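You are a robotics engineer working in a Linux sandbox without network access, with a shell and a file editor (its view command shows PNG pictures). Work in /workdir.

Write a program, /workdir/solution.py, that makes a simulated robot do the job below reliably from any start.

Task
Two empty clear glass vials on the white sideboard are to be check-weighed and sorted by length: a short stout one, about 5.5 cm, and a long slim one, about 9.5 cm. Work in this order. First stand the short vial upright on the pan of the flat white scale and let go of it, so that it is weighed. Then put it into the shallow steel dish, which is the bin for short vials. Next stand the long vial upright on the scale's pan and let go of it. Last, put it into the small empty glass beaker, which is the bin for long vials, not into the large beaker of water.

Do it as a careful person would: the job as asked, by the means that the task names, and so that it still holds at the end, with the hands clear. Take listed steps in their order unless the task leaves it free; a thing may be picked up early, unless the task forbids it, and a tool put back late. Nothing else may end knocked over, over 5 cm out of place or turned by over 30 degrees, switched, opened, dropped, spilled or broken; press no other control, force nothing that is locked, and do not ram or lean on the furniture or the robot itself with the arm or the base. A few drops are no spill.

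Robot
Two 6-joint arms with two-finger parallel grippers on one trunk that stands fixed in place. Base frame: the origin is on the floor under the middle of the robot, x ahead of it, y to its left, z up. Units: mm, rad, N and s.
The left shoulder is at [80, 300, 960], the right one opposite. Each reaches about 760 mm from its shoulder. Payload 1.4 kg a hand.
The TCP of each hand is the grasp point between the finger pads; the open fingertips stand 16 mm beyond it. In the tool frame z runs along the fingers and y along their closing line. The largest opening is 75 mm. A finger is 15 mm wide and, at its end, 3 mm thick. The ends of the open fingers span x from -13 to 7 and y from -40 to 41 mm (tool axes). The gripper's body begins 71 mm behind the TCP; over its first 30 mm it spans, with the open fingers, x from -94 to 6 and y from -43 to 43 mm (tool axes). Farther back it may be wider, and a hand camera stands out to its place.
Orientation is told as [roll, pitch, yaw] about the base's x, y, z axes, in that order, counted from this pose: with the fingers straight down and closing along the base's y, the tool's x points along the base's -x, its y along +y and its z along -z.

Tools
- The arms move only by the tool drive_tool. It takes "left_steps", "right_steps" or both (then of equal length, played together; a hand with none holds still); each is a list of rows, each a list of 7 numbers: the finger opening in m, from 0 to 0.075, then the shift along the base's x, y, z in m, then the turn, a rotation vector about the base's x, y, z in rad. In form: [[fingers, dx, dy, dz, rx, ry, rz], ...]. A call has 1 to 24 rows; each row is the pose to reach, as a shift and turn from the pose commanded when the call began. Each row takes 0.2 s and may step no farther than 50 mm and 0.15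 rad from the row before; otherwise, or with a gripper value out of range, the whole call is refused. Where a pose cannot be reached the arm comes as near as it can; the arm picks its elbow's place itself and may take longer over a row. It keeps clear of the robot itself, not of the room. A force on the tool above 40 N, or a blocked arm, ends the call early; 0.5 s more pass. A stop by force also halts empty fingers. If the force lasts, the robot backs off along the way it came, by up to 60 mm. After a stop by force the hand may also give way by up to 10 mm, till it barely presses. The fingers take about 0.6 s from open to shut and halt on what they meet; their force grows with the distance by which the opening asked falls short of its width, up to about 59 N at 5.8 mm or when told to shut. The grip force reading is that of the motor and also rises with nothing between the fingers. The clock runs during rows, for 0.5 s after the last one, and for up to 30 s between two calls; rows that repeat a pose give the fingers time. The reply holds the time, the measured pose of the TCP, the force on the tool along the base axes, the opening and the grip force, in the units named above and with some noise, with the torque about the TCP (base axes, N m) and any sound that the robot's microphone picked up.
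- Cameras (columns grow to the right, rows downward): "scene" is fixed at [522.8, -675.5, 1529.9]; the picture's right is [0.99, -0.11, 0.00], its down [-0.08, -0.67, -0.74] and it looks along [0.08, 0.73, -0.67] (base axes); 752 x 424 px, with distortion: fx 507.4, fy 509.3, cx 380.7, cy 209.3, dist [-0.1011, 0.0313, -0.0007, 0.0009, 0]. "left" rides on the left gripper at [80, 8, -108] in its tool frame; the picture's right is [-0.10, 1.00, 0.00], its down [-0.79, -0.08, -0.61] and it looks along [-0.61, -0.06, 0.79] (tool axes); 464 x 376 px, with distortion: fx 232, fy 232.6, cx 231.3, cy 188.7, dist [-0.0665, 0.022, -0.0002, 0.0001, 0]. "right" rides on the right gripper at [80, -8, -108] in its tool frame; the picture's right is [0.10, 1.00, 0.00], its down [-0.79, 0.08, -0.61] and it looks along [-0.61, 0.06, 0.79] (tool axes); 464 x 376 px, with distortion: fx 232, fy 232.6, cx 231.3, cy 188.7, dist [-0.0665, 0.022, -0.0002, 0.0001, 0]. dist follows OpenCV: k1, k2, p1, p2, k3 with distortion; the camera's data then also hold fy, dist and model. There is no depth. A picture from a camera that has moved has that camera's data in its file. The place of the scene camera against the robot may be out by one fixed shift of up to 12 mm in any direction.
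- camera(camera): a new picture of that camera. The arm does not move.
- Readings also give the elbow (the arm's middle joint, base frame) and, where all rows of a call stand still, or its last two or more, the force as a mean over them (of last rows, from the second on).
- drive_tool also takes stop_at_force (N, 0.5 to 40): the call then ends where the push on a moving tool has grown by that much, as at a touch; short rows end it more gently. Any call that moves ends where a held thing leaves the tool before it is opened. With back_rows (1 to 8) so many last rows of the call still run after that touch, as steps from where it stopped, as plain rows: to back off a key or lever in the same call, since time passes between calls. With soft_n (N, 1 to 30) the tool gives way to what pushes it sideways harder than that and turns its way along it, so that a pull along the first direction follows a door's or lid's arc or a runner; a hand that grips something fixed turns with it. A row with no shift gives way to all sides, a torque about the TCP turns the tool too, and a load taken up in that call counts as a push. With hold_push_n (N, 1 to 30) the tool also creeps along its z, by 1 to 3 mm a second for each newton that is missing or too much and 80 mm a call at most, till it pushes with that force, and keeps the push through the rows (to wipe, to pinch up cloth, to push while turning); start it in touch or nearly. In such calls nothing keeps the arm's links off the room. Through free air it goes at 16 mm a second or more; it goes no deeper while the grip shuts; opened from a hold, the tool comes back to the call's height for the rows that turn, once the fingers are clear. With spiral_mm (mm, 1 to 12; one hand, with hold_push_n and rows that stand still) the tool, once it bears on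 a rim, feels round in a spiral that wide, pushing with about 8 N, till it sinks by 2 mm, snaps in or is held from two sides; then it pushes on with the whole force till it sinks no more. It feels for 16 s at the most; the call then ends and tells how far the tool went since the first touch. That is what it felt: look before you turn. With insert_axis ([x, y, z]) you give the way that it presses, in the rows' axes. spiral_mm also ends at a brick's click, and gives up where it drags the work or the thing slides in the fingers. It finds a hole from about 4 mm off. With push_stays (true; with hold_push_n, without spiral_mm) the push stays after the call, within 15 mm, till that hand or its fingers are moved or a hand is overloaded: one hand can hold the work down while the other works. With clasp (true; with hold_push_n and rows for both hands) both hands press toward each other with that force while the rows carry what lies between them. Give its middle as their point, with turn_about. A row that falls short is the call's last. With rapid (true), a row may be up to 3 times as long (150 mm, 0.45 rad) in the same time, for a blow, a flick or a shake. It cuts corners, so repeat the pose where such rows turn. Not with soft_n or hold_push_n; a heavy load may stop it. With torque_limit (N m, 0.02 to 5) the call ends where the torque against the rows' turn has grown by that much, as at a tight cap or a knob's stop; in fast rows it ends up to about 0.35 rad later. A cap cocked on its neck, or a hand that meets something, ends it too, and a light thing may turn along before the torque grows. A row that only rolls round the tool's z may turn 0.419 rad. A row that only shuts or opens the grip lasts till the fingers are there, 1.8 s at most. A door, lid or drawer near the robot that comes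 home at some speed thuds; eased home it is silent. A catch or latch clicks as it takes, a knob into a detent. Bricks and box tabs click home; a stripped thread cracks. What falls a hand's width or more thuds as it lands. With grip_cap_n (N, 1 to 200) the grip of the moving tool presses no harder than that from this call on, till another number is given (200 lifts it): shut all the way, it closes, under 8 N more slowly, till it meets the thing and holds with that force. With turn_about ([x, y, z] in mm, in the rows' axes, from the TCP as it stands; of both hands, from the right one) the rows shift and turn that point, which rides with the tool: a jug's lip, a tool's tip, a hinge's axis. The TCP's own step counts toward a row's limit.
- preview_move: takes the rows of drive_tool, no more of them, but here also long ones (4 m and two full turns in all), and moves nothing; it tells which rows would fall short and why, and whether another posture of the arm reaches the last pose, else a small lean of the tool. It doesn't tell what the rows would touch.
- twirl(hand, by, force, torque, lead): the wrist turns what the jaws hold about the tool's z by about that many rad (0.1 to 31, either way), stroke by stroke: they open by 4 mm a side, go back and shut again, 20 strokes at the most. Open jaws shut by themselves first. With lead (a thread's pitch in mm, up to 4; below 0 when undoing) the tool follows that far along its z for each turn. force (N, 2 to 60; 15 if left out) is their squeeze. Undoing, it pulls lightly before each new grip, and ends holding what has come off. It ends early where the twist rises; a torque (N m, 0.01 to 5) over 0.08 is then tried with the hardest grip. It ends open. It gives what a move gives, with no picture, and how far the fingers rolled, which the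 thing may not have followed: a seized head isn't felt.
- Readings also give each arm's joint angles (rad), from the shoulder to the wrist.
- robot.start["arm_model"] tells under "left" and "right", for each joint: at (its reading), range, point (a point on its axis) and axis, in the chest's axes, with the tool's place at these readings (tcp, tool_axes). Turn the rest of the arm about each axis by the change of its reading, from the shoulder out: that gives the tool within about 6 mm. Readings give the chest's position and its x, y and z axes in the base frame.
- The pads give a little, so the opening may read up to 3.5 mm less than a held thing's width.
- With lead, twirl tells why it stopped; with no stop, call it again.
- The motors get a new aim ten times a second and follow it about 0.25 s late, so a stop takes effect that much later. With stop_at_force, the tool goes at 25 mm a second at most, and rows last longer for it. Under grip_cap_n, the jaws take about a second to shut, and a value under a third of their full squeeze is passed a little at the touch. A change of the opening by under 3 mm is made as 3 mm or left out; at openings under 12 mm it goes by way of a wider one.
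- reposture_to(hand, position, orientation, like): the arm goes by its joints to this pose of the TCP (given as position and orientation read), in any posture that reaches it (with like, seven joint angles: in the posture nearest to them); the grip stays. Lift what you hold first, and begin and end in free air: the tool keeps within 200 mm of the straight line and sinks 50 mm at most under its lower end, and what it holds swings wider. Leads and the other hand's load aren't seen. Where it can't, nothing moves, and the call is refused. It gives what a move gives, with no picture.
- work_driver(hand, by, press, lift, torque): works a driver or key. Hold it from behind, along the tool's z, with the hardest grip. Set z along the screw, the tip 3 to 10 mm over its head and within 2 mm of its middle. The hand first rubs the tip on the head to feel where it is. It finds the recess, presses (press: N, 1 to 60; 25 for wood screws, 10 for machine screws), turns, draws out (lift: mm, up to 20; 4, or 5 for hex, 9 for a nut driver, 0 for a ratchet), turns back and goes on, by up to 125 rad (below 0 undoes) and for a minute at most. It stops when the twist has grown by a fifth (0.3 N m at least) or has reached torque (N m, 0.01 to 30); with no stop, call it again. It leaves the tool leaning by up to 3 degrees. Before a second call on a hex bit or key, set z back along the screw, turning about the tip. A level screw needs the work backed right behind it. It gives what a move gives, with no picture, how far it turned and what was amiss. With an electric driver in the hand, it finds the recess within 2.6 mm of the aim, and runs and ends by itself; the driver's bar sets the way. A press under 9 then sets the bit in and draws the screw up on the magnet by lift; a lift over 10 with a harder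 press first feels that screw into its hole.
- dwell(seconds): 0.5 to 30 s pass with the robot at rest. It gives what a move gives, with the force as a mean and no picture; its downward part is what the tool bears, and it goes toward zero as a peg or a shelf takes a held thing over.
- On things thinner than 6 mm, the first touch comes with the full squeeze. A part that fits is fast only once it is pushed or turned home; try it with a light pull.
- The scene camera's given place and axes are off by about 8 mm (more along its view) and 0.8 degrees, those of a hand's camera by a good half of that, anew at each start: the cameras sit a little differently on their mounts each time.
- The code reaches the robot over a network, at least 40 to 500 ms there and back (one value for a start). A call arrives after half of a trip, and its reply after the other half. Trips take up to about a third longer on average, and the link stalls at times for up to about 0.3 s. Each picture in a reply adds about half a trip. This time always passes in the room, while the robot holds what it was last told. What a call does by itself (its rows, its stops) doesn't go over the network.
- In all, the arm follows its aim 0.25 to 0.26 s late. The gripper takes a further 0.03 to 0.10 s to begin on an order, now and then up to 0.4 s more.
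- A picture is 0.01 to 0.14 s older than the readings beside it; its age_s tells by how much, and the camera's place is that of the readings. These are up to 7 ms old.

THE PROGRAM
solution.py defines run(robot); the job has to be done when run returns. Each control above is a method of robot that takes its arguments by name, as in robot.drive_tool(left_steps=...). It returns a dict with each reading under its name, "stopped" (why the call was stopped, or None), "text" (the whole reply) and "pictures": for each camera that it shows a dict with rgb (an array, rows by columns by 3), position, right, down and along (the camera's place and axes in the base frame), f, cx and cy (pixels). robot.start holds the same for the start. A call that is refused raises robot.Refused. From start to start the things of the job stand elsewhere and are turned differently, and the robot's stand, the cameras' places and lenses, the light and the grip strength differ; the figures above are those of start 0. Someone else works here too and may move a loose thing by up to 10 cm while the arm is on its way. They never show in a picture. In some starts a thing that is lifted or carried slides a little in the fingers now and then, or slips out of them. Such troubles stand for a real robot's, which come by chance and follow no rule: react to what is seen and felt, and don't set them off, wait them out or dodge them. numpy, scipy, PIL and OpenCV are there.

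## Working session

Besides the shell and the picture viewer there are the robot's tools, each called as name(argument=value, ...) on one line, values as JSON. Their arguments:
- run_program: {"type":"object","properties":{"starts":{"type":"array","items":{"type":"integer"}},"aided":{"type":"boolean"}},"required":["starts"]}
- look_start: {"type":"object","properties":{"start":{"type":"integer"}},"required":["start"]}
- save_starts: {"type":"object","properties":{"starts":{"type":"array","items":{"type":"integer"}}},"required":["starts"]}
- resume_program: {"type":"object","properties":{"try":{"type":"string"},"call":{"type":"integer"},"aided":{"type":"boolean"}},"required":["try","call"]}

Start 0 reads:
time_s: 0.0
left_position: [398.0, 297.6, 885.1]
left_orientation: [-0.007, -0.004, -0.011]
left_contact_force: [-0.5, -0.1, 0.6]
left_ft_torque: [-0.04, -0.01, 0.04]
left_grip_width: 75.0
left_finger_force: 0.1
left_joint angles: [0.005, 0.466, 0.0, 1.627, 1.044, 1.564, -0.005]
left_elbow: [199.1, 298.7, 1195.9]
right_position: [397.0, -302.8, 884.7]
right_orientation: [-0.005, -0.002, -0.002]
right_contact_force: [-0.4, -0.1, 0.0]
right_ft_torque: [0.0, 0.0, 0.01]
right_grip_width: 75.0
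right_finger_force: 0.1
right_joint angles: [-0.005, 0.466, 0.0, 1.63, 1.044, 1.576, -0.003]
right_elbow: [199.0, -301.0, 1196.0]
chest position: [0.0, 0.2, 959.9]
chest axes: [[1.0, 0.0, 0.0], [0.0, 1.0, 0.0], [0.0, 0.0, 1.0]]
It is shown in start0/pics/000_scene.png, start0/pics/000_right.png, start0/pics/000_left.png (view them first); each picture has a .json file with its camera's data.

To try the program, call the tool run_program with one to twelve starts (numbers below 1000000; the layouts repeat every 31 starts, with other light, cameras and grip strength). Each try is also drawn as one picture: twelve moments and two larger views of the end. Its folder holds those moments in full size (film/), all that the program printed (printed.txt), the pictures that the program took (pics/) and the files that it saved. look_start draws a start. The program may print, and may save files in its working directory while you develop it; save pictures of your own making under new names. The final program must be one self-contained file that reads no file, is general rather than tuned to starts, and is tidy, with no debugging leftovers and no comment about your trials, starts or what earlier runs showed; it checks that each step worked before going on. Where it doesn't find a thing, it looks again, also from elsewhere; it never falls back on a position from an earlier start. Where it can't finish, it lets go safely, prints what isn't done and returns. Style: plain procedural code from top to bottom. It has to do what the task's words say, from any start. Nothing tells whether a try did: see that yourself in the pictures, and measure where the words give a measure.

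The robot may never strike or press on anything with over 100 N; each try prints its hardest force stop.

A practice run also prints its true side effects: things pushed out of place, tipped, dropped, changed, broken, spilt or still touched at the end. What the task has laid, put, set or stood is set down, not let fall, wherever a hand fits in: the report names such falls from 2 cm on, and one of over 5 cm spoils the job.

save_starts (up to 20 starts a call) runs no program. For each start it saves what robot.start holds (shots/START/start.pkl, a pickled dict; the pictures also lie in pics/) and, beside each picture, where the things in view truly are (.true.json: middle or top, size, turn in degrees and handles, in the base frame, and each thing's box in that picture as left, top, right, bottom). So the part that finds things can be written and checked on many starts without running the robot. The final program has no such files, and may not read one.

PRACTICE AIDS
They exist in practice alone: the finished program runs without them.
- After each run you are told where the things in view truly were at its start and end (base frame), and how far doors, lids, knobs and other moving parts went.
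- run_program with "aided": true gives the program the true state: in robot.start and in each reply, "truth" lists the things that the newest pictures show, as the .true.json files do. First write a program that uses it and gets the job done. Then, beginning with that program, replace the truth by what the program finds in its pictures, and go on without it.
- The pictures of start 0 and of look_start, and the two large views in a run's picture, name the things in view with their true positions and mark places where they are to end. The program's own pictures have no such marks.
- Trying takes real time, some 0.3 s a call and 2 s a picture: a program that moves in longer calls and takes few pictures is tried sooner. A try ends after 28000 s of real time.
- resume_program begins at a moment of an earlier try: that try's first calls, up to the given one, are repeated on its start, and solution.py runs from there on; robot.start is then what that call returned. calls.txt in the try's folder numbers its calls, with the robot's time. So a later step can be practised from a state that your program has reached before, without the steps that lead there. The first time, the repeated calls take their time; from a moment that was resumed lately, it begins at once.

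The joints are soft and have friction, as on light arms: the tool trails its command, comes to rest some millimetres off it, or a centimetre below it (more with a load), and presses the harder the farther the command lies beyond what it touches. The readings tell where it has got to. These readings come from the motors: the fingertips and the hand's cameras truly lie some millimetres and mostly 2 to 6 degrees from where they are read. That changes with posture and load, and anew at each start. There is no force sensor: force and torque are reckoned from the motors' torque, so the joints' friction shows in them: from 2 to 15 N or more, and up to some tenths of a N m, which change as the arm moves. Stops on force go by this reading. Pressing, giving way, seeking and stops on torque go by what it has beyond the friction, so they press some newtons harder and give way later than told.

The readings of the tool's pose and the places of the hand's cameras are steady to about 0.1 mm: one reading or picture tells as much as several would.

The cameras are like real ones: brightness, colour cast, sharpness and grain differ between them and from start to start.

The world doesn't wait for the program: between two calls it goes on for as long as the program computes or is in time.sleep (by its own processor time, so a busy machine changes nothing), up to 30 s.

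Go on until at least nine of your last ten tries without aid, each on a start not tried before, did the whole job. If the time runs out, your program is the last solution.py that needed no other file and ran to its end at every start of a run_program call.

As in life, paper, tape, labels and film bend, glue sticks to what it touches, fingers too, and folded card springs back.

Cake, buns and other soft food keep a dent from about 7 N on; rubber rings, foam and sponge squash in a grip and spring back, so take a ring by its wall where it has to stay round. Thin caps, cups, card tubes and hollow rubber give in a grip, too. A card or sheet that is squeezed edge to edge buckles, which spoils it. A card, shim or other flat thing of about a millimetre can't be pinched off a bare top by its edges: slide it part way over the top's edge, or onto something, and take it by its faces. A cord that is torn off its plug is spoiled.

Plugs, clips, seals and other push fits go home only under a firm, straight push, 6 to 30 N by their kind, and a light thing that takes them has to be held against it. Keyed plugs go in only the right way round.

```bash
cd /workdir; ls -laR . | head -50; cat start0/pics/*.json; nproc; free -g; python3 -c "import cv2, scipy, numpy; print(cv2.__version__, scipy.__version__, numpy.__version__)"; pip list 2>/dev/null
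```

```text
.:
total 16
drwxr-xr-x  4 agent agent 4096 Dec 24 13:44 .
drwxr-xr-x 22 root  root  4096 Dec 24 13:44 ..
drwxr-xr-x  2 agent agent 4096 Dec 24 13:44 pics
drwxr-xr-x  3 agent agent 4096 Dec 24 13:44 start0

./pics:
total 8
drwxr-xr-x 2 agent agent 4096 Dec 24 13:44 .
drwxr-xr-x 4 agent agent 4096 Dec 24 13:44 ..

./start0:
total 12
drwxr-xr-x 3 agent agent 4096 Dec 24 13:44 .
drwxr-xr-x 4 agent agent 4096 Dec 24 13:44 ..
drwxr-xr-x 2 agent agent 4096 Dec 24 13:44 pics

./start0/pics:
total 800
drwxr-xr-x 2 agent agent   4096 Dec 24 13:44 .
drwxr-xr-x 3 agent agent   4096 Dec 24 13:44 ..
-rw-r--r-- 1 agent agent    275 Jan  1  1970 000_left.json
-rw-r--r-- 1 agent agent 210137 Jan  1  1970 000_left.png
-rw-r--r-- 1 agent agent    274 Jan  1  1970 000_right.json
-rw-r--r-- 1 agent agent 233108 Jan  1  1970 000_right.png
-rw-r--r-- 1 agent agent    274 Jan  1  1970 000_scene.json
-rw-r--r-- 1 agent agent 352017 Jan  1  1970 000_scene.png
{"position": [317.7, 307.0, 992.9], "right": [0.1068, 0.9943, -0.0062], "down": [0.7833, -0.0803, 0.6165], "along": [0.6125, -0.0707, -0.7873], "f": 232.0, "cx": 231.3, "cy": 188.7, "fy": 232.6, "dist": [-0.0665, 0.022, -0.0002, 0.0001, 0], "model": "radial", "age_s": 0.081}{"position": [317.0, -310.3, 992.4], "right": [-0.0966, 0.9953, -0.0057], "down": [0.7852, 0.0798, 0.614], "along": [0.6116, 0.0548, -0.7893], "f": 232.0, "cx": 231.3, "cy": 188.7, "fy": 232.6, "dist": [-0.0665, 0.022, -0.0002, 0.0001, 0], "model": "radial", "age_s": 0.091}{"position": [522.8, -675.5, 1529.9], "right": [0.9937, -0.1122, 0.0], "down": [-0.0755, -0.6689, -0.7395], "along": [0.083, 0.7349, -0.6731], "f": 507.4, "cx": 380.7, "cy": 209.3, "fy": 509.3, "dist": [-0.1011, 0.0313, -0.0007, 0.0009, 0], "model": "radial", "age_s": 0.08}2
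               total        used        free      shared  buff/cache   available
Mem:               3           0           3           0           0           3
Swap:              0           0           0
4.12.0 1.16.1 2.3.5
```

View /workdir/start0/pics/000_scene.png

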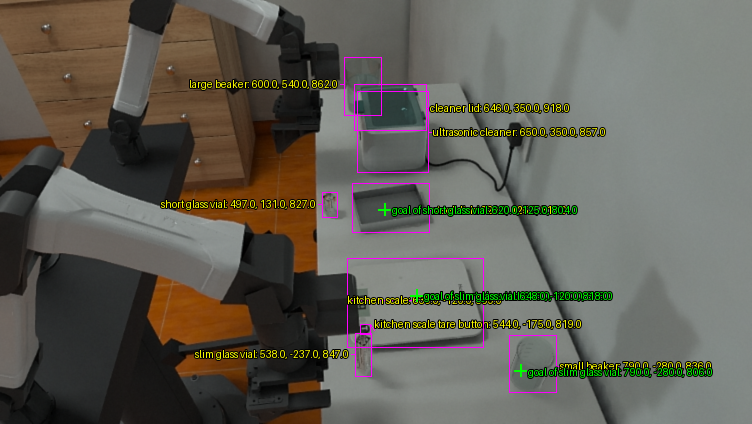

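View /workdir/start0/pics/000_right.png

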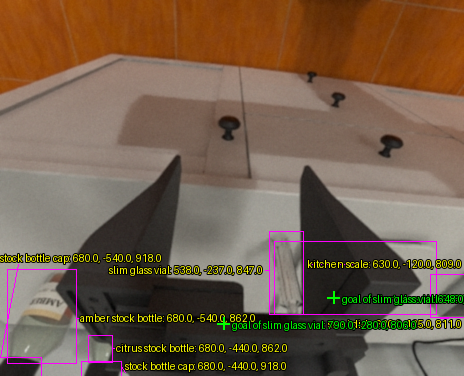

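View /workdir/start0/pics/000_left.png

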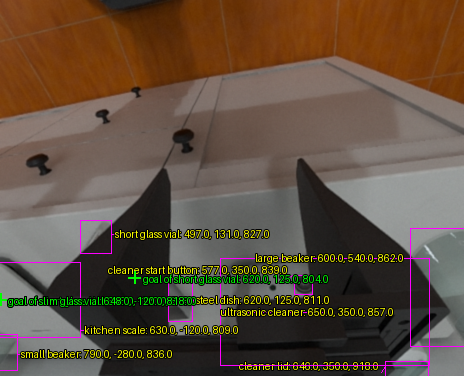

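save_starts(starts=[0,1,2,3,4,5,6,7,8,9,10,11,12,13,14,15,16,17,18,19])

```text
shots/0: start.pkl, pics/000_scene.true.json, pics/000_right.true.json, pics/000_left.true.json
shots/1: start.pkl, pics/000_scene.true.json, pics/000_right.true.json, pics/000_left.true.json
shots/2: start.pkl, pics/000_scene.true.json, pics/000_right.true.json, pics/000_left.true.json
shots/3: start.pkl, pics/000_scene.true.json, pics/000_right.true.json, pics/000_left.true.json
shots/4: start.pkl, pics/000_scene.true.json, pics/000_right.true.json, pics/000_left.true.json
shots/5: start.pkl, pics/000_scene.true.json, pics/000_right.true.json, pics/000_left.true.json
shots/6: start.pkl, pics/000_scene.true.json, pics/000_right.true.json, pics/000_left.true.json
shots/7: start.pkl, pics/000_scene.true.json, pics/000_right.true.json, pics/000_left.true.json
shots/8: start.pkl, pics/000_scene.true.json, pics/000_right.true.json, pics/000_left.true.json
shots/9: start.pkl, pics/000_scene.true.json, pics/000_right.true.json, pics/000_left.true.json
shots/10: start.pkl, pics/000_scene.true.json, pics/000_right.true.json, pics/000_left.true.json
shots/11: start.pkl, pics/000_scene.true.json, pics/000_right.true.json, pics/000_left.true.json
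shots/12: start.pkl, pics/000_scene.true.json, pics/000_right.true.json, pics/000_left.true.json
shots/13: start.pkl, pics/000_scene.true.json, pics/000_right.true.json, pics/000_left.true.json
shots/14: start.pkl, pics/000_scene.true.json, pics/000_right.true.json, pics/000_left.true.json
shots/15: start.pkl, pics/000_scene.true.json, pics/000_right.true.json, pics/000_left.true.json
shots/16: start.pkl, pics/000_scene.true.json, pics/000_right.true.json, pics/000_left.true.json
shots/17: start.pkl, pics/000_scene.true.json, pics/000_right.true.json, pics/000_left.true.json
shots/18: start.pkl, pics/000_scene.true.json, pics/000_right.true.json, pics/000_left.true.json
shots/19: start.pkl, pics/000_scene.true.json, pics/000_right.true.json, pics/000_left.true.json
```

save_starts(starts=[20,21,22,23,24,25,26,27,28,29,30,31,32,33,34,35,36,37,38,39])

```text
shots/20: start.pkl, pics/000_scene.true.json, pics/000_right.true.json, pics/000_left.true.json
shots/21: start.pkl, pics/000_scene.true.json, pics/000_right.true.json, pics/000_left.true.json
shots/22: start.pkl, pics/000_scene.true.json, pics/000_right.true.json, pics/000_left.true.json
shots/23: start.pkl, pics/000_scene.true.json, pics/000_right.true.json, pics/000_left.true.json
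shots/24: start.pkl, pics/000_scene.true.json, pics/000_right.true.json, pics/000_left.true.json
shots/25: start.pkl, pics/000_scene.true.json, pics/000_right.true.json, pics/000_left.true.json
shots/26: start.pkl, pics/000_scene.true.json, pics/000_right.true.json, pics/000_left.true.json
shots/27: start.pkl, pics/000_scene.true.json, pics/000_right.true.json, pics/000_left.true.json
shots/28: start.pkl, pics/000_scene.true.json, pics/000_right.true.json, pics/000_left.true.json
shots/29: start.pkl, pics/000_scene.true.json, pics/000_right.true.json, pics/000_left.true.json
shots/30: start.pkl, pics/000_scene.true.json, pics/000_right.true.json, pics/000_left.true.json
shots/31: start.pkl, pics/000_scene.true.json, pics/000_right.true.json, pics/000_left.true.json
shots/32: start.pkl, pics/000_scene.true.json, pics/000_right.true.json, pics/000_left.true.json
shots/33: start.pkl, pics/000_scene.true.json, pics/000_right.true.json, pics/000_left.true.json
shots/34: start.pkl, pics/000_scene.true.json, pics/000_right.true.json, pics/000_left.true.json
shots/35: start.pkl, pics/000_scene.true.json, pics/000_right.true.json, pics/000_left.true.json
shots/36: start.pkl, pics/000_scene.true.json, pics/000_right.true.json, pics/000_left.true.json
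shots/37: start.pkl, pics/000_scene.true.json, pics/000_right.true.json, pics/000_left.true.json
shots/38: start.pkl, pics/000_scene.true.json, pics/000_right.true.json, pics/000_left.true.json
shots/39: start.pkl, pics/000_scene.true.json, pics/000_right.true.json, pics/000_left.true.json
```

```bash
cd /workdir; ls -R shots/0; cat shots/0/pics/000_scene.true.json; echo; python3 -c "
import pickle
d=pickle.load(open('shots/0/start.pkl','rb'))
for k,v in d.items():
    if k=='pictures':
        for c,p in v.items(): print(c,{a:(b if a!='rgb' else b.shape) for a,b in p.items()})
    else: print(k,repr(v))
"
```

```text
shots/0:
pics
start.pkl

shots/0/pics:
000_left.json
000_left.png
000_left.true.json
000_right.json
000_right.png
000_right.true.json
000_scene.json
000_scene.png
000_scene.true.json
{"time_s": 0.0, "things": [{"name": "short glass vial", "centre": [497.0, 131.0, 827.0], "size": [21.0, 21.0, 55.0], "yaw": -144.0, "tilt": 0, "foot_top_z": [800.0, 855.0], "box": [322, 192, 337, 217]}, {"name": "kitchen scale pan", "top": [648.0, -120.0, 818.0], "size": [146.0, 140.0], "yaw": -90.0}, {"name": "return dish", "top": [620.0, 125.0, 804.0], "size": [134.0, 94.0], "yaw": -173.0}, {"name": "slim glass vial", "centre": [538.0, -237.0, 847.0], "size": [18.0, 18.0, 94.0], "yaw": -39.0, "tilt": 0, "foot_top_z": [800.0, 894.0], "box": [355, 333, 371, 376]}, {"name": "small beaker", "centre": [790.0, -280.0, 836.0], "size": [58.0, 57.0, 72.0], "yaw": -175.0, "tilt": 0, "foot_top_z": [800.0, 872.0], "box": [509, 335, 556, 392]}, {"name": "cleaner start button", "centre": [577.0, 350.0, 839.0], "handles": [[575.0, 350.0, 839.0]], "moves": "slides", "axis": [1.0, 0.0, 0.0], "now": -0.0, "shut_open": [0.0, 2.0]}, {"name": "kitchen scale tare button", "centre": [544.0, -175.0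, 819.0], "handles": [[544.0, -175.0, 821.0]], "moves": "slides", "axis": [0.0, 0.0, -1.0], "now": -0.0, "shut_open": [0.0, 2.0], "box": [360, 324, 370, 334]}, {"name": "cleaner lid", "centre": [646.0, 350.0, 918.0], "handles": [[570.0, 350.0, 918.0]], "moves": "turns", "axis": [0.0, 1.0, 0.0], "pivot": [716.0, 350.0, 918.0], "now": -0.0, "shut_open": [0.0, 105.0], "box": [354, 84, 426, 130]}, {"name": "ultrasonic cleaner", "centre": [650.0, 350.0, 857.0], "size": [200.0, 144.0, 115.0], "yaw": -90.0, "tilt": 0, "foot_top_z": [800.0, 915.0], "box": [357, 91, 428, 172]}, {"name": "steel dish", "centre": [620.0, 125.0, 811.0], "size": [140.0, 100.0, 22.0], "yaw": -173.0, "tilt": 0, "foot_top_z": [800.0, 822.0], "box": [352, 183, 429, 232]}, {"name": "kitchen scale", "centre": [630.0, -120.0, 809.0], "size": [170.0, 220.0, 18.0], "yaw": -90.0, "tilt": 0, "foot_top_z": [800.0, 818.0], "box": [347, 258, 483, 347]}, {"name": "citrus stock bottle", "centre": [680.0, -440.0, 862.0], "size": [62.0, 62.0, 125.0], "yaw": -90.0, "tilt": 0, "foot_top_z": [800.0, 925.0]}, {"name": "stock bottle cap", "centre": [680.0, -440.0, 918.0], "size": [40.0, 40.0, 18.0], "yaw": -90.0, "tilt": 0, "foot_top_z": [909.0, 927.0]}, {"name": "large beaker", "centre": [600.0, 540.0, 862.0], "size": [94.0, 92.0, 125.0], "yaw": -90.0, "tilt": 0, "foot_top_z": [800.0, 925.0], "box": [344, 57, 381, 115]}, {"name": "amber stock bottle", "centre": [680.0, -540.0, 862.0], "size": [62.0, 62.0, 125.0], "yaw": -90.0, "tilt": 0, "foot_top_z": [800.0, 925.0]}, {"name": "stock bottle cap", "centre": [680.0, -540.0, 918.0], "size": [40.0, 40.0, 18.0], "yaw": -90.0, "tilt": 0, "foot_top_z": [909.0, 927.0]}]}
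stopped None
text 'time_s: 0.0\nleft_position: [398.0, 297.6, 885.1]\nleft_orientation: [-0.007, -0.004, -0.011]\nleft_contact_force: [-0.5, -0.1, 0.6]\nleft_ft_torque: [-0.04, -0.01, 0.04]\nleft_grip_width: 75.0\nleft_finger_force: 0.1\nleft_joint angles: [0.005, 0.466, 0.0, 1.627, 1.044, 1.564, -0.005]\nleft_elbow: [199.1, 298.7, 1195.9]\nright_position: [397.0, -302.8, 884.7]\nright_orientation: [-0.005, -0.002, -0.002]\nright_contact_force: [-0.4, -0.1, 0.0]\nright_ft_torque: [0.0, 0.0, 0.01]\nright_grip_width: 75.0\nright_finger_force: 0.1\nright_joint angles: [-0.005, 0.466, 0.0, 1.63, 1.044, 1.576, -0.003]\nright_elbow: [199.0, -301.0, 1196.0]\nchest position: [0.0, 0.2, 959.9]\nchest axes: [[1.0, 0.0, 0.0], [0.0, 1.0, 0.0], [0.0, 0.0, 1.0]]'
time_s 0.0
left_position [398.0, 297.6, 885.1]
left_orientation [-0.007, -0.004, -0.011]
left_contact_force [-0.5, -0.1, 0.6]
left_ft_torque [-0.04, -0.01, 0.04]
left_grip_width 75.0
left_finger_force 0.1
left_joint angles [0.005, 0.466, 0.0, 1.627, 1.044, 1.564, -0.005]
left_elbow [199.1, 298.7, 1195.9]
right_position [397.0, -302.8, 884.7]
right_orientation [-0.005, -0.002, -0.002]
right_contact_force [-0.4, -0.1, 0.0]
right_ft_torque [0.0, 0.0, 0.01]
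right_grip_width 75.0
right_finger_force 0.1
right_joint angles [-0.005, 0.466, 0.0, 1.63, 1.044, 1.576, -0.003]
right_elbow [199.0, -301.0, 1196.0]
chest position [0.0, 0.2, 959.9]
chest axes [[1.0, 0.0, 0.0], [0.0, 1.0, 0.0], [0.0, 0.0, 1.0]]
scene {'position': array([ 522.8, -675.5, 1529.9]), 'right': array([ 0.9937, -0.1122,  0.    ]), 'down': array([-0.0755, -0.6689, -0.7395]), 'along': array([ 0.083 ,  0.7349, -0.6731]), 'f': 507.4, 'cx': 380.7, 'cy': 209.3, 'fy': 509.3, 'dist': array([-0.1011,  0.0313, -0.0007,  0.0009,  0.    ]), 'model': 'radial', 'age_s': 0.08, 'rgb': (424, 752, 3)}
right {'position': array([ 317. , -310.3,  992.4]), 'right': array([-0.0966,  0.9953, -0.0057]), 'down': array([0.7852, 0.0798, 0.614 ]), 'along': array([ 0.6116,  0.0548, -0.7893]), 'f': 232.0, 'cx': 231.3, 'cy': 188.7, 'fy': 232.6, 'dist': array([-0.0665,  0.022 , -0.0002,  0.0001,  0.    ]), 'model': 'radial', 'age_s': 0.091, 'rgb': (376, 464, 3)}
left {'position': array([317.7, 307. , 992.9]), 'right': array([ 0.1068,  0.9943, -0.0062]), 'down': array([ 0.7833, -0.0803,  0.6165]), 'along': array([ 0.6125, -0.0707, -0.7873]), 'f': 232.0, 'cx': 231.3, 'cy': 188.7, 'fy': 232.6, 'dist': array([-0.0665,  0.022 , -0.0002,  0.0001,  0.    ]), 'model': 'radial', 'age_s': 0.081, 'rgb': (376, 464, 3)}
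arm_model {'left': {'at': [0.00524, 0.4667, 0.0, 1.62647, 1.04458, 1.56434, -0.00471], 'range': [[-2.58309, 3.01942], [-1.53589, 2.05949], [0.0, 0.0], [0.03491, 3.05433], [-1.53589, 1.53589], [0.03491, 3.10669], [-2.05949, 2.05949]], 'point': [[60.0, 300.0, -40.9], [80.0, 299.9, 0.0], [80.0, 299.9, 0.0], [198.8, 299.3, 235.8], [441.0, 298.0, 165.5], [480.8, 297.8, 91.7], [441.5, 297.8, 56.2]], 'axis': [[0.0, 0.0, -1.0], [0.0052, 1.0, 0.0], [0.0, 0.0, 0.0], [0.0052, 1.0, 0.0], [0.0052, 1.0, 0.0], [1.0, -0.0052, 0.0039], [-0.0038, 0.0064, 1.0]], 'slides': [False, False, False, False, False, False, False], 'tcp': [398.0, 297.4, -74.9], 'tool_axes': [[-0.9999, 0.01, -0.0039], [0.01, 0.9999, -0.0064], [0.0038, -0.0064, -1.0]]}, 'right': {'at': [-0.00541, 0.46565, 0.0, 1.62979, 1.04423, 1.57621, -0.00367], 'range': [[-2.58309, 3.01942], [-1.53589, 2.05949], [0.0, 0.0], [0.03491, 3.05433], [-1.53589, 1.53589], [0.03491, 3.10669], [-2.05949, 2.05949]], 'point': [[60.0, -300.0, -40.9], [80.0, -300.1, 0.0], [80.0, -300.1, 0.0], [198.5, -300.7, 235.9], [440.6, -302.0, 165.1], [480.3, -302.2, 91.1], [440.8, -302.2, 55.8]], 'axis': [[0.0, 0.0, 1.0], [0.0053, 1.0, 0.0], [0.0, 0.0, 0.0], [0.0053, 1.0, 0.0], [0.0053, 1.0, 0.0], [-1.0, 0.0053, -0.0019], [0.0018, -0.0054, -1.0]], 'slides': [False, False, False, False, False, False, False], 'tcp': [397.1, -302.9, -75.3], 'tool_axes': [[-1.0, 0.0017, -0.0018], [0.0017, 1.0, -0.0054], [0.0018, -0.0054, -1.0]]}}
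```

```bash
cd /workdir; python3 -c "
import json,pickle
for s in range(40):
    t={}
    for c in ['scene','left','right']:
        for x in json.load(open(f'shots/{s}/pics/000_{c}.true.json'))['things']:
            t.setdefault(x['name'],x)
    d=pickle.load(open(f'shots/{s}/start.pkl','rb'))
    def f(n):
        if n not in t: return '-'
        x=t[n]; c=x.get('centre',x.get('top'))
        return '%d,%d,%d/%d'%(c[0],c[1],c[2],x.get('yaw',0))
    print(s,*[n[:5]+':'+f(n) for n in ['short glass vial','slim glass vial','kitchen scale','steel dish','small beaker','large beaker','ultrasonic cleaner','citrus stock bottle','amber stock bottle']], d['pictures']['scene']['position'], sep=' | ')
"
python3 -c "
import json,collections
S=collections.defaultdict(set)
for s in range(40):
    for c in ['scene','left','right']:
        for x in json.load(open(f'/workdir/shots/{s}/pics/000_{c}.true.json'))['things']:
            S[x['name']].add((tuple(x.get('size',())),tuple(x.get('foot_top_z',())),x.get('tilt')))
for k,v in S.items(): print(k,v)
"
python3 -c "
import cv2,numpy as np
for k in range(4):
    ims=[cv2.imread(f'/workdir/shots/{s}/pics/000_scene.png') for s in range(k*8,k*8+8)]
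    print([i.shape for i in ims])
    for s,i in enumerate(ims): cv2.putText(i,str(k*8+s),(10,30),0,1,(0,255,255),2)
    cv2.imwrite(f'/tmp/m{k}.png',np.vstack([np.hstack(ims[i:i+2]) for i in range(0,8,2)]))
"
```

```text
0 | short:497,131,827/-144 | slim :538,-237,847/-39 | kitch:630,-120,809/-90 | steel:620,125,811/-173 | small:790,-280,836/-175 | large:600,540,862/-90 | ultra:650,350,857/-90 | citru:680,-440,862/-90 | amber:680,-540,862/-90 | [ 522.8 -675.5 1529.9]
1 | short:585,95,827/41 | slim :578,-251,847/152 | kitch:680,-20,809/-90 | steel:656,242,811/95 | small:823,-187,836/22 | large:650,640,862/-90 | ultra:700,450,857/-90 | citru:730,-340,862/-90 | amber:730,-440,862/-90 | [ 541.8 -570.3 1572. ]
2 | short:650,92,827/-12 | slim :513,-245,847/-162 | kitch:630,-20,809/-90 | steel:616,253,811/83 | small:613,-157,836/65 | large:600,640,862/-90 | ultra:650,450,857/-90 | citru:- | amber:- | [ 740.6 -600.9 1519.9]
3 | short:498,10,827/-30 | slim :494,-220,847/17 | kitch:630,-120,809/-90 | steel:546,155,811/-87 | small:637,-343,836/-142 | large:600,540,862/-90 | ultra:650,350,857/-90 | citru:680,-440,862/-90 | amber:680,-540,862/-90 | [ 645.5 -690.1 1479.1]
4 | short:508,91,827/-124 | slim :521,-179,847/-76 | kitch:630,-70,809/-90 | steel:606,211,811/-174 | small:580,-338,836/-61 | large:600,590,862/-90 | ultra:650,400,857/-90 | citru:680,-390,862/-90 | amber:680,-490,862/-90 | [ 700.8 -595.4 1591.1]
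5 | short:626,52,827/160 | slim :614,-293,847/-170 | kitch:630,-70,809/-90 | steel:587,154,811/13 | small:795,-271,836/-97 | large:600,590,862/-90 | ultra:650,400,857/-90 | citru:680,-390,862/-90 | amber:680,-490,862/-90 | [ 644.8  636.7 1520.4]
6 | short:581,89,827/-173 | slim :642,-174,847/-120 | kitch:680,-20,809/-90 | steel:615,258,811/103 | small:826,-237,836/172 | large:650,640,862/-90 | ultra:700,450,857/-90 | citru:730,-340,862/-90 | amber:730,-440,862/-90 | [ 348.8 -537.7 1561.9]
7 | short:624,8,827/21 | slim :494,-107,847/-25 | kitch:630,-120,809/-90 | steel:572,134,811/131 | small:789,-335,836/-108 | large:600,540,862/-90 | ultra:650,350,857/-90 | citru:680,-440,862/-90 | amber:680,-540,862/-90 | [ 660.1 -638.3 1615.2]
8 | short:628,48,827/-97 | slim :496,-268,847/94 | kitch:630,-70,809/-90 | steel:637,162,811/-87 | small:737,-216,836/103 | large:600,590,862/-90 | ultra:650,400,857/-90 | citru:680,-390,862/-90 | amber:680,-490,862/-90 | [  611.8 -1129.3  2059.9]
9 | short:553,66,827/-105 | slim :585,-313,847/-99 | kitch:630,-70,809/-90 | steel:538,209,811/163 | small:801,-235,836/44 | large:600,590,862/-90 | ultra:650,400,857/-90 | citru:680,-390,862/-90 | amber:680,-490,862/-90 | [ 690.6 -772.2 1871.3]
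10 | short:607,83,827/119 | slim :549,-190,847/121 | kitch:630,-70,809/-90 | steel:624,188,811/-5 | small:653,-295,836/89 | large:600,590,862/-90 | ultra:650,400,857/-90 | citru:680,-390,862/-90 | amber:680,-490,862/-90 | [ 615.2  724.8 1880.5]
11 | short:480,183,827/9 | slim :490,-127,847/-160 | kitch:630,-20,809/-90 | steel:637,145,811/-176 | small:785,-292,836/-55 | large:600,640,862/-90 | ultra:650,450,857/-90 | citru:680,-340,862/-90 | amber:680,-440,862/-90 | [ 657.4 -610.7 1603.4]
12 | short:541,47,827/88 | slim :547,-168,847/119 | kitch:680,-20,809/-90 | steel:670,209,811/-23 | small:657,-257,836/-160 | large:650,640,862/-90 | ultra:700,450,857/-90 | citru:730,-340,862/-90 | amber:730,-440,862/-90 | [ 572.1  764.  1907.6]
13 | short:506,47,827/-119 | slim :497,-105,847/89 | kitch:630,-70,809/-90 | steel:608,187,811/-33 | small:616,-257,836/-166 | large:600,590,862/-90 | ultra:650,400,857/-90 | citru:680,-390,862/-90 | amber:680,-490,862/-90 | [ 675.9 -565.3 1562.5]
14 | short:516,135,827/-173 | slim :510,-237,847/15 | kitch:630,-70,809/-90 | steel:622,126,811/6 | small:652,-262,836/95 | large:600,590,862/-90 | ultra:650,400,857/-90 | citru:680,-390,862/-90 | amber:680,-490,862/-90 | [ 518.8 -619.9 1500. ]
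15 | short:572,119,827/28 | slim :529,-179,847/174 | kitch:630,-20,809/-90 | steel:529,249,811/-78 | small:702,-183,836/87 | large:600,640,862/-90 | ultra:650,450,857/-90 | citru:680,-340,862/-90 | amber:680,-440,862/-90 | [ 643.1 -677.8 1922.8]
16 | short:504,131,827/-86 | slim :524,-221,847/-154 | kitch:630,-70,809/-90 | steel:620,108,811/-34 | small:802,-261,836/-61 | large:600,590,862/-90 | ultra:650,400,857/-90 | citru:680,-390,862/-90 | amber:680,-490,862/-90 | [ 731.7 -482.9 1669.4]
17 | short:538,-17,827/-173 | slim :610,-253,847/-48 | kitch:680,-70,809/-90 | steel:568,212,811/91 | small:764,-258,836/-57 | large:650,590,862/-90 | ultra:700,400,857/-90 | citru:730,-390,862/-90 | amber:730,-490,862/-90 | [ 662.4 -673.6 1455.9]
18 | short:607,2,827/-32 | slim :667,-294,847/12 | kitch:680,-120,809/-90 | steel:689,146,811/-73 | small:804,-334,836/101 | large:650,540,862/-90 | ultra:700,350,857/-90 | citru:730,-440,862/-90 | amber:730,-540,862/-90 | [ 262.3 -559.  1569.6]
19 | short:512,72,827/-78 | slim :536,-214,847/120 | kitch:630,-70,809/-90 | steel:635,186,811/-22 | small:825,-262,836/109 | large:600,590,862/-90 | ultra:650,400,857/-90 | citru:680,-390,862/-90 | amber:680,-490,862/-90 | [ 571.8 -619.3 1584.4]
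20 | short:558,67,827/-5 | slim :534,-319,847/155 | kitch:630,-70,809/-90 | steel:519,211,811/178 | small:625,-282,836/-132 | large:600,590,862/-90 | ultra:650,400,857/-90 | citru:680,-390,862/-90 | amber:680,-490,862/-90 | [ 655.9 -543.6 1561.7]
21 | short:632,135,827/104 | slim :590,-234,847/-125 | kitch:630,-20,809/-90 | steel:631,220,811/-177 | small:708,-175,836/50 | large:- | ultra:650,450,857/-90 | citru:680,-340,862/-90 | amber:680,-440,862/-90 | [ 563.4  480.9 1639.6]
22 | short:539,95,827/179 | slim :476,-80,847/16 | kitch:630,-70,809/-90 | steel:638,91,811/172 | small:583,-233,836/-118 | large:600,590,862/-90 | ultra:650,400,857/-90 | citru:- | amber:680,-490,862/-90 | [ 619.4 -578.8 1491.7]
23 | short:477,74,827/-107 | slim :622,-133,847/-106 | kitch:630,-20,809/-90 | steel:557,232,811/27 | small:785,-200,836/-153 | large:600,640,862/-90 | ultra:650,450,857/-90 | citru:680,-340,862/-90 | amber:680,-440,862/-90 | [ 716.7  649.9 1454.5]
24 | short:572,33,827/-68 | slim :574,-330,847/-94 | kitch:630,-120,809/-90 | steel:531,158,811/13 | small:721,-259,836/127 | large:600,540,862/-90 | ultra:650,350,857/-90 | citru:680,-440,862/-90 | amber:680,-540,862/-90 | [ 593.7 -718.4 1379.6]
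25 | short:482,126,827/53 | slim :503,-209,847/-139 | kitch:630,-70,809/-90 | steel:624,119,811/62 | small:636,-295,836/-131 | large:600,590,862/-90 | ultra:650,400,857/-90 | citru:680,-390,862/-90 | amber:680,-490,862/-90 | [ 174.7  358.  1647.5]
26 | short:535,40,827/59 | slim :546,-61,847/86 | kitch:680,-70,809/-90 | steel:706,138,811/99 | small:626,-288,836/110 | large:650,590,862/-90 | ultra:700,400,857/-90 | citru:730,-390,862/-90 | amber:730,-490,862/-90 | [ 762.9 -670.  1415.6]
27 | short:486,212,827/47 | slim :550,-114,847/-76 | kitch:630,30,809/-90 | steel:637,221,811/14 | small:620,-208,836/-98 | large:600,690,862/-90 | ultra:650,500,857/-90 | citru:680,-290,862/-90 | amber:- | [ 740.  -587.3 1561.2]
28 | short:518,101,827/32 | slim :577,-209,847/-172 | kitch:630,-70,809/-90 | steel:632,227,811/5 | small:607,-274,836/165 | large:600,590,862/-90 | ultra:650,400,857/-90 | citru:680,-390,862/-90 | amber:680,-490,862/-90 | [ 583.7 -538.7 1635.7]
29 | short:496,68,827/-71 | slim :483,-289,847/164 | kitch:630,-70,809/-90 | steel:604,91,811/-10 | small:715,-298,836/-71 | large:600,590,862/-90 | ultra:650,400,857/-90 | citru:680,-390,862/-90 | amber:680,-490,862/-90 | [ 677.6 -672.9 1490.7]
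30 | short:511,51,827/16 | slim :535,-229,847/85 | kitch:630,-120,809/-90 | steel:712,72,811/13 | small:727,-267,836/-168 | large:600,540,862/-90 | ultra:650,350,857/-90 | citru:680,-440,862/-90 | amber:680,-540,862/-90 | [ 535.6  486.3 1660.4]
31 | short:497,131,827/-144 | slim :538,-237,847/-39 | kitch:630,-120,809/-90 | steel:620,125,811/-173 | small:790,-280,836/-175 | large:600,540,862/-90 | ultra:650,350,857/-90 | citru:680,-440,862/-90 | amber:680,-540,862/-90 | [ 197.3  428.4 1654.5]
32 | short:585,95,827/41 | slim :578,-251,847/152 | kitch:680,-20,809/-90 | steel:656,242,811/95 | small:823,-187,836/22 | large:650,640,862/-90 | ultra:700,450,857/-90 | citru:730,-340,862/-90 | amber:730,-440,862/-90 | [ 456.1  837.6 1801.4]
33 | short:650,92,827/-12 | slim :513,-245,847/-162 | kitch:630,-20,809/-90 | steel:616,253,811/83 | small:613,-157,836/65 | large:600,640,862/-90 | ultra:650,450,857/-90 | citru:680,-340,862/-90 | amber:680,-440,862/-90 | [ 691.7  690.9 1455.7]
34 | short:498,10,827/-30 | slim :494,-220,847/17 | kitch:630,-120,809/-90 | steel:546,155,811/-87 | small:637,-343,836/-142 | large:600,540,862/-90 | ultra:650,350,857/-90 | citru:680,-440,862/-90 | amber:680,-540,862/-90 | [ 555.8 1105.6 2071.5]
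35 | short:508,91,827/-124 | slim :521,-179,847/-76 | kitch:630,-70,809/-90 | steel:606,211,811/-174 | small:580,-338,836/-61 | large:600,590,862/-90 | ultra:650,400,857/-90 | citru:680,-390,862/-90 | amber:680,-490,862/-90 | [  97.6 -402.9 1645.5]
36 | short:626,52,827/160 | slim :614,-293,847/-170 | kitch:630,-70,809/-90 | steel:587,154,811/13 | small:795,-271,836/-97 | large:600,590,862/-90 | ultra:650,400,857/-90 | citru:680,-390,862/-90 | amber:680,-490,862/-90 | [ 622.3 -688.  1458.4]
37 | short:581,89,827/-173 | slim :642,-174,847/-120 | kitch:680,-20,809/-90 | steel:615,258,811/103 | small:826,-237,836/172 | large:650,640,862/-90 | ultra:700,450,857/-90 | citru:730,-340,862/-90 | amber:730,-440,862/-90 | [ 649.4 -642.5 1496.1]
38 | short:624,8,827/21 | slim :494,-107,847/-25 | kitch:630,-120,809/-90 | steel:572,134,811/131 | small:789,-335,836/-108 | large:600,540,862/-90 | ultra:650,350,857/-90 | citru:680,-440,862/-90 | amber:680,-540,862/-90 | [ 593.3  671.5 1502.3]
39 | short:628,48,827/-97 | slim :496,-268,847/94 | kitch:630,-70,809/-90 | steel:637,162,811/-87 | small:737,-216,836/103 | large:600,590,862/-90 | ultra:650,400,857/-90 | citru:680,-390,862/-90 | amber:680,-490,862/-90 | [ 491.9  587.  1539.6]
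short glass vial {((21.0, 21.0, 55.0), (800.0, 855.0), 0)}
kitchen scale pan {((146.0, 140.0), (), None)}
return dish {((134.0, 94.0), (), None)}
slim glass vial {((18.0, 18.0, 94.0), (800.0, 894.0), 0)}
small beaker {((58.0, 57.0, 72.0), (800.0, 872.0), 0)}
cleaner start button {((), (), None)}
kitchen scale tare button {((), (), None)}
cleaner lid {((), (), None)}
ultrasonic cleaner {((200.0, 144.0, 115.0), (800.0, 915.0), 0)}
steel dish {((140.0, 100.0, 22.0), (800.0, 822.0), 0)}
kitchen scale {((170.0, 220.0, 18.0), (800.0, 818.0), 0)}
citrus stock bottle {((62.0, 62.0, 125.0), (800.0, 925.0), 0)}
stock bottle cap {((40.0, 40.0, 18.0), (909.0, 927.0), 0)}
large beaker {((94.0, 92.0, 125.0), (800.0, 925.0), 0)}
amber stock bottle {((62.0, 62.0, 125.0), (800.0, 925.0), 0)}
top sideboard drawer {((), (), None)}
ultrasonic cleaner cord {((), (), None)}
[(424, 752, 3), (424, 752, 3), (424, 752, 3), (424, 752, 3), (424, 752, 3), (424, 752, 3), (424, 752, 3), (424, 752, 3)]
[(424, 752, 3), (424, 752, 3), (424, 752, 3), (424, 752, 3), (424, 752, 3), (424, 752, 3), (424, 752, 3), (424, 752, 3)]
[(424, 752, 3), (424, 752, 3), (424, 752, 3), (424, 752, 3), (424, 752, 3), (424, 752, 3), (424, 752, 3), (424, 752, 3)]
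[(424, 752, 3), (424, 752, 3), (424, 752, 3), (424, 752, 3), (424, 752, 3), (424, 752, 3), (424, 752, 3), (424, 752, 3)]
```

View /tmp/m0.png

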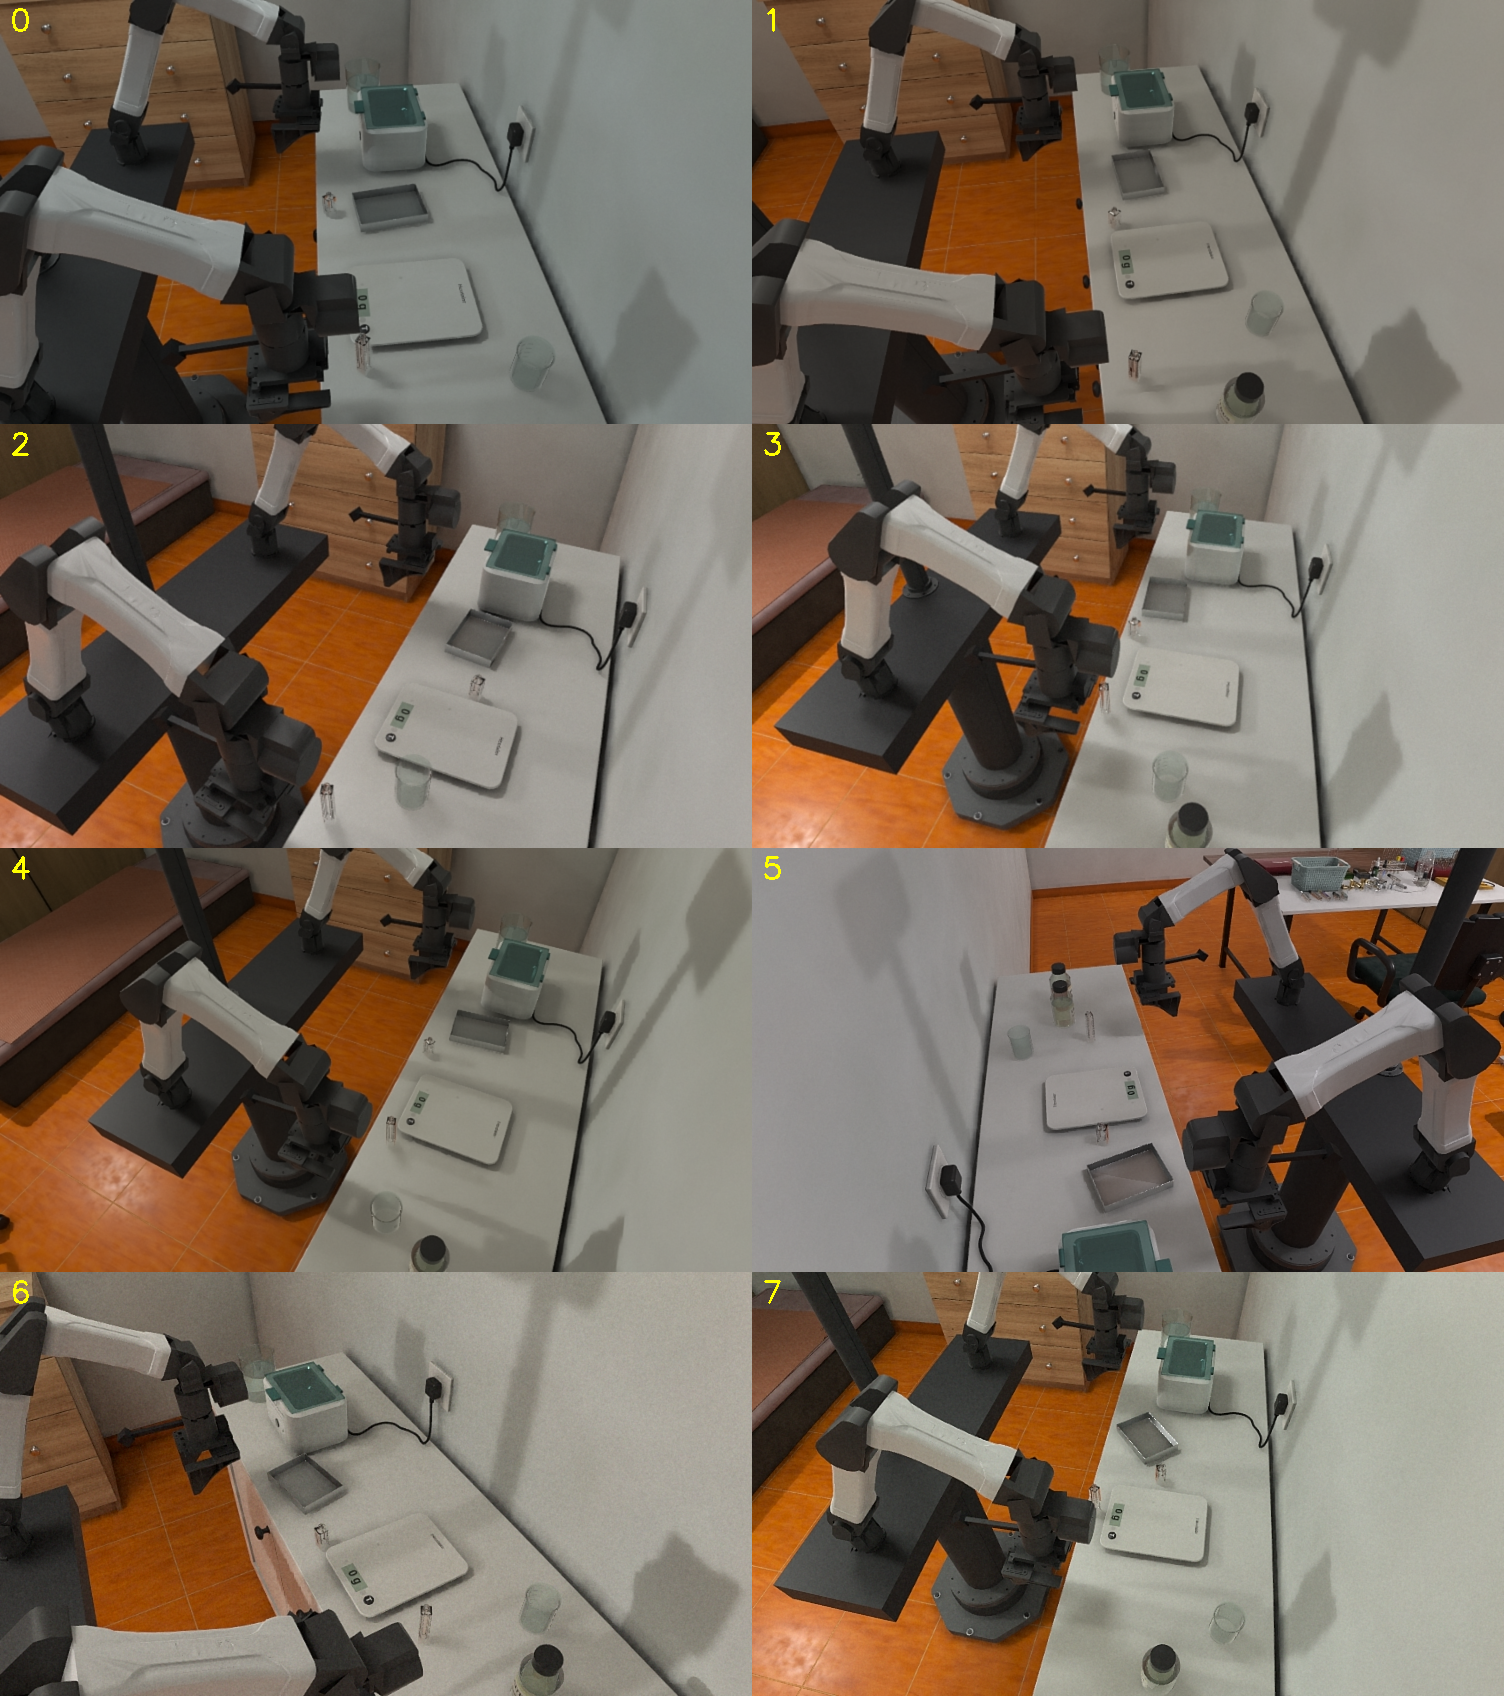

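View /tmp/m1.png

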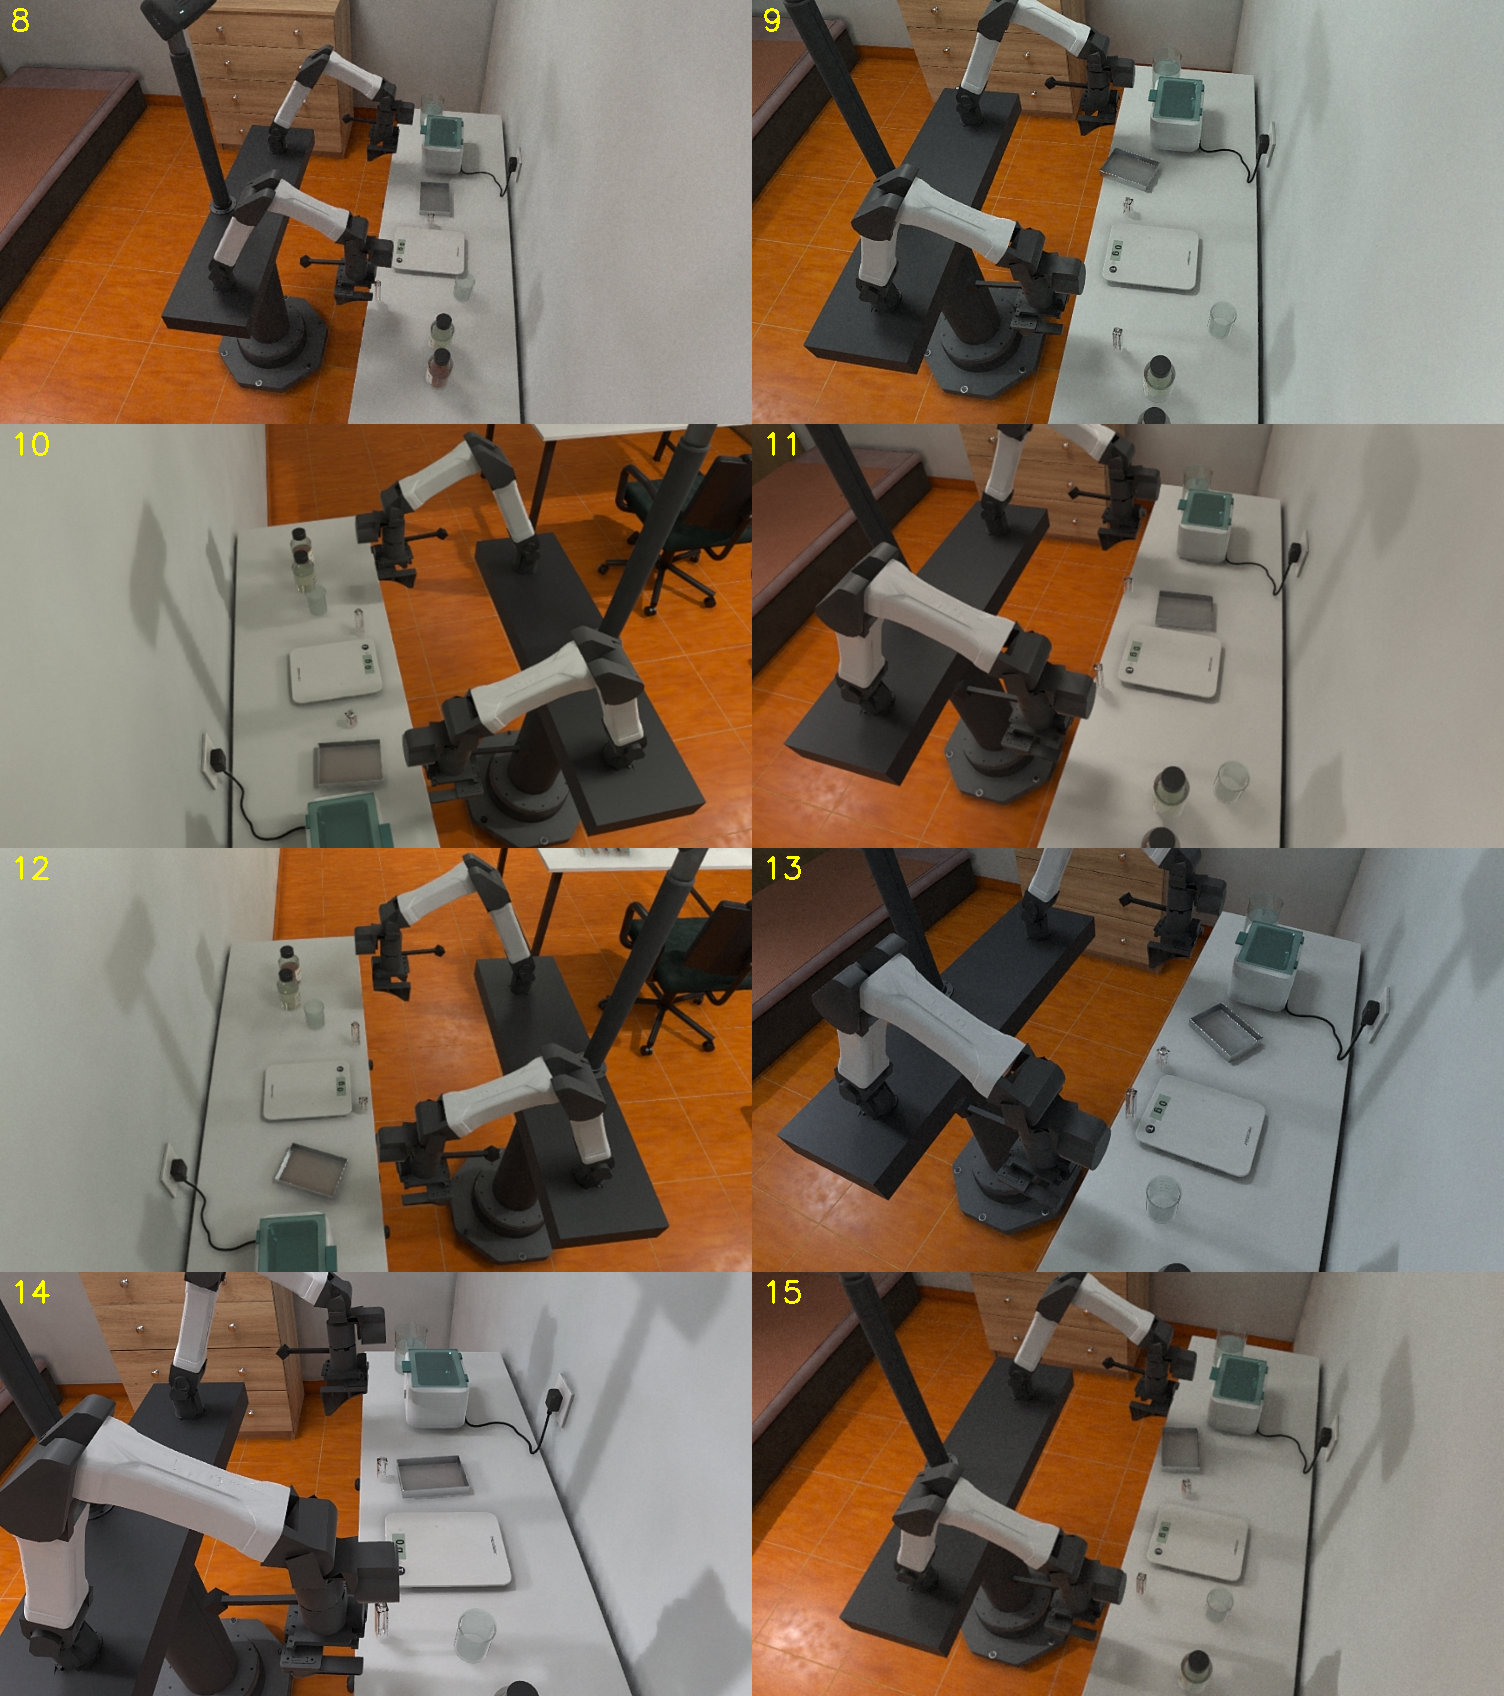

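```bash
cd /workdir; mkdir -p dev; cat > dev/crops.py <<'E'
import cv2,numpy as np,json,sys
rows=[]
for name in ['short glass vial','slim glass vial','small beaker']:
    tiles=[]
    for s in range(0,24):
        im=cv2.imread(f'shots/{s}/pics/000_scene.png')
        t=[x for x in json.load(open(f'shots/{s}/pics/000_scene.true.json'))['things'] if x['name']==name]
        if not t or 'box' not in t[0]: tiles.append(np.zeros((180,135,3),np.uint8)); continue
        b=t[0]['box']; c=((b[0]+b[2])/2,(b[1]+b[3])/2)
        tiles.append(cv2.resize(cv2.getRectSubPix(im,(45,60),c),None,fx=3,fy=3,interpolation=cv2.INTER_CUBIC))
    rows+= [np.hstack(tiles[:12]),np.hstack(tiles[12:])]
cv2.imwrite('/tmp/c.png',np.vstack(rows))
E
python3 dev/crops.py
```

```text
(no output)
```

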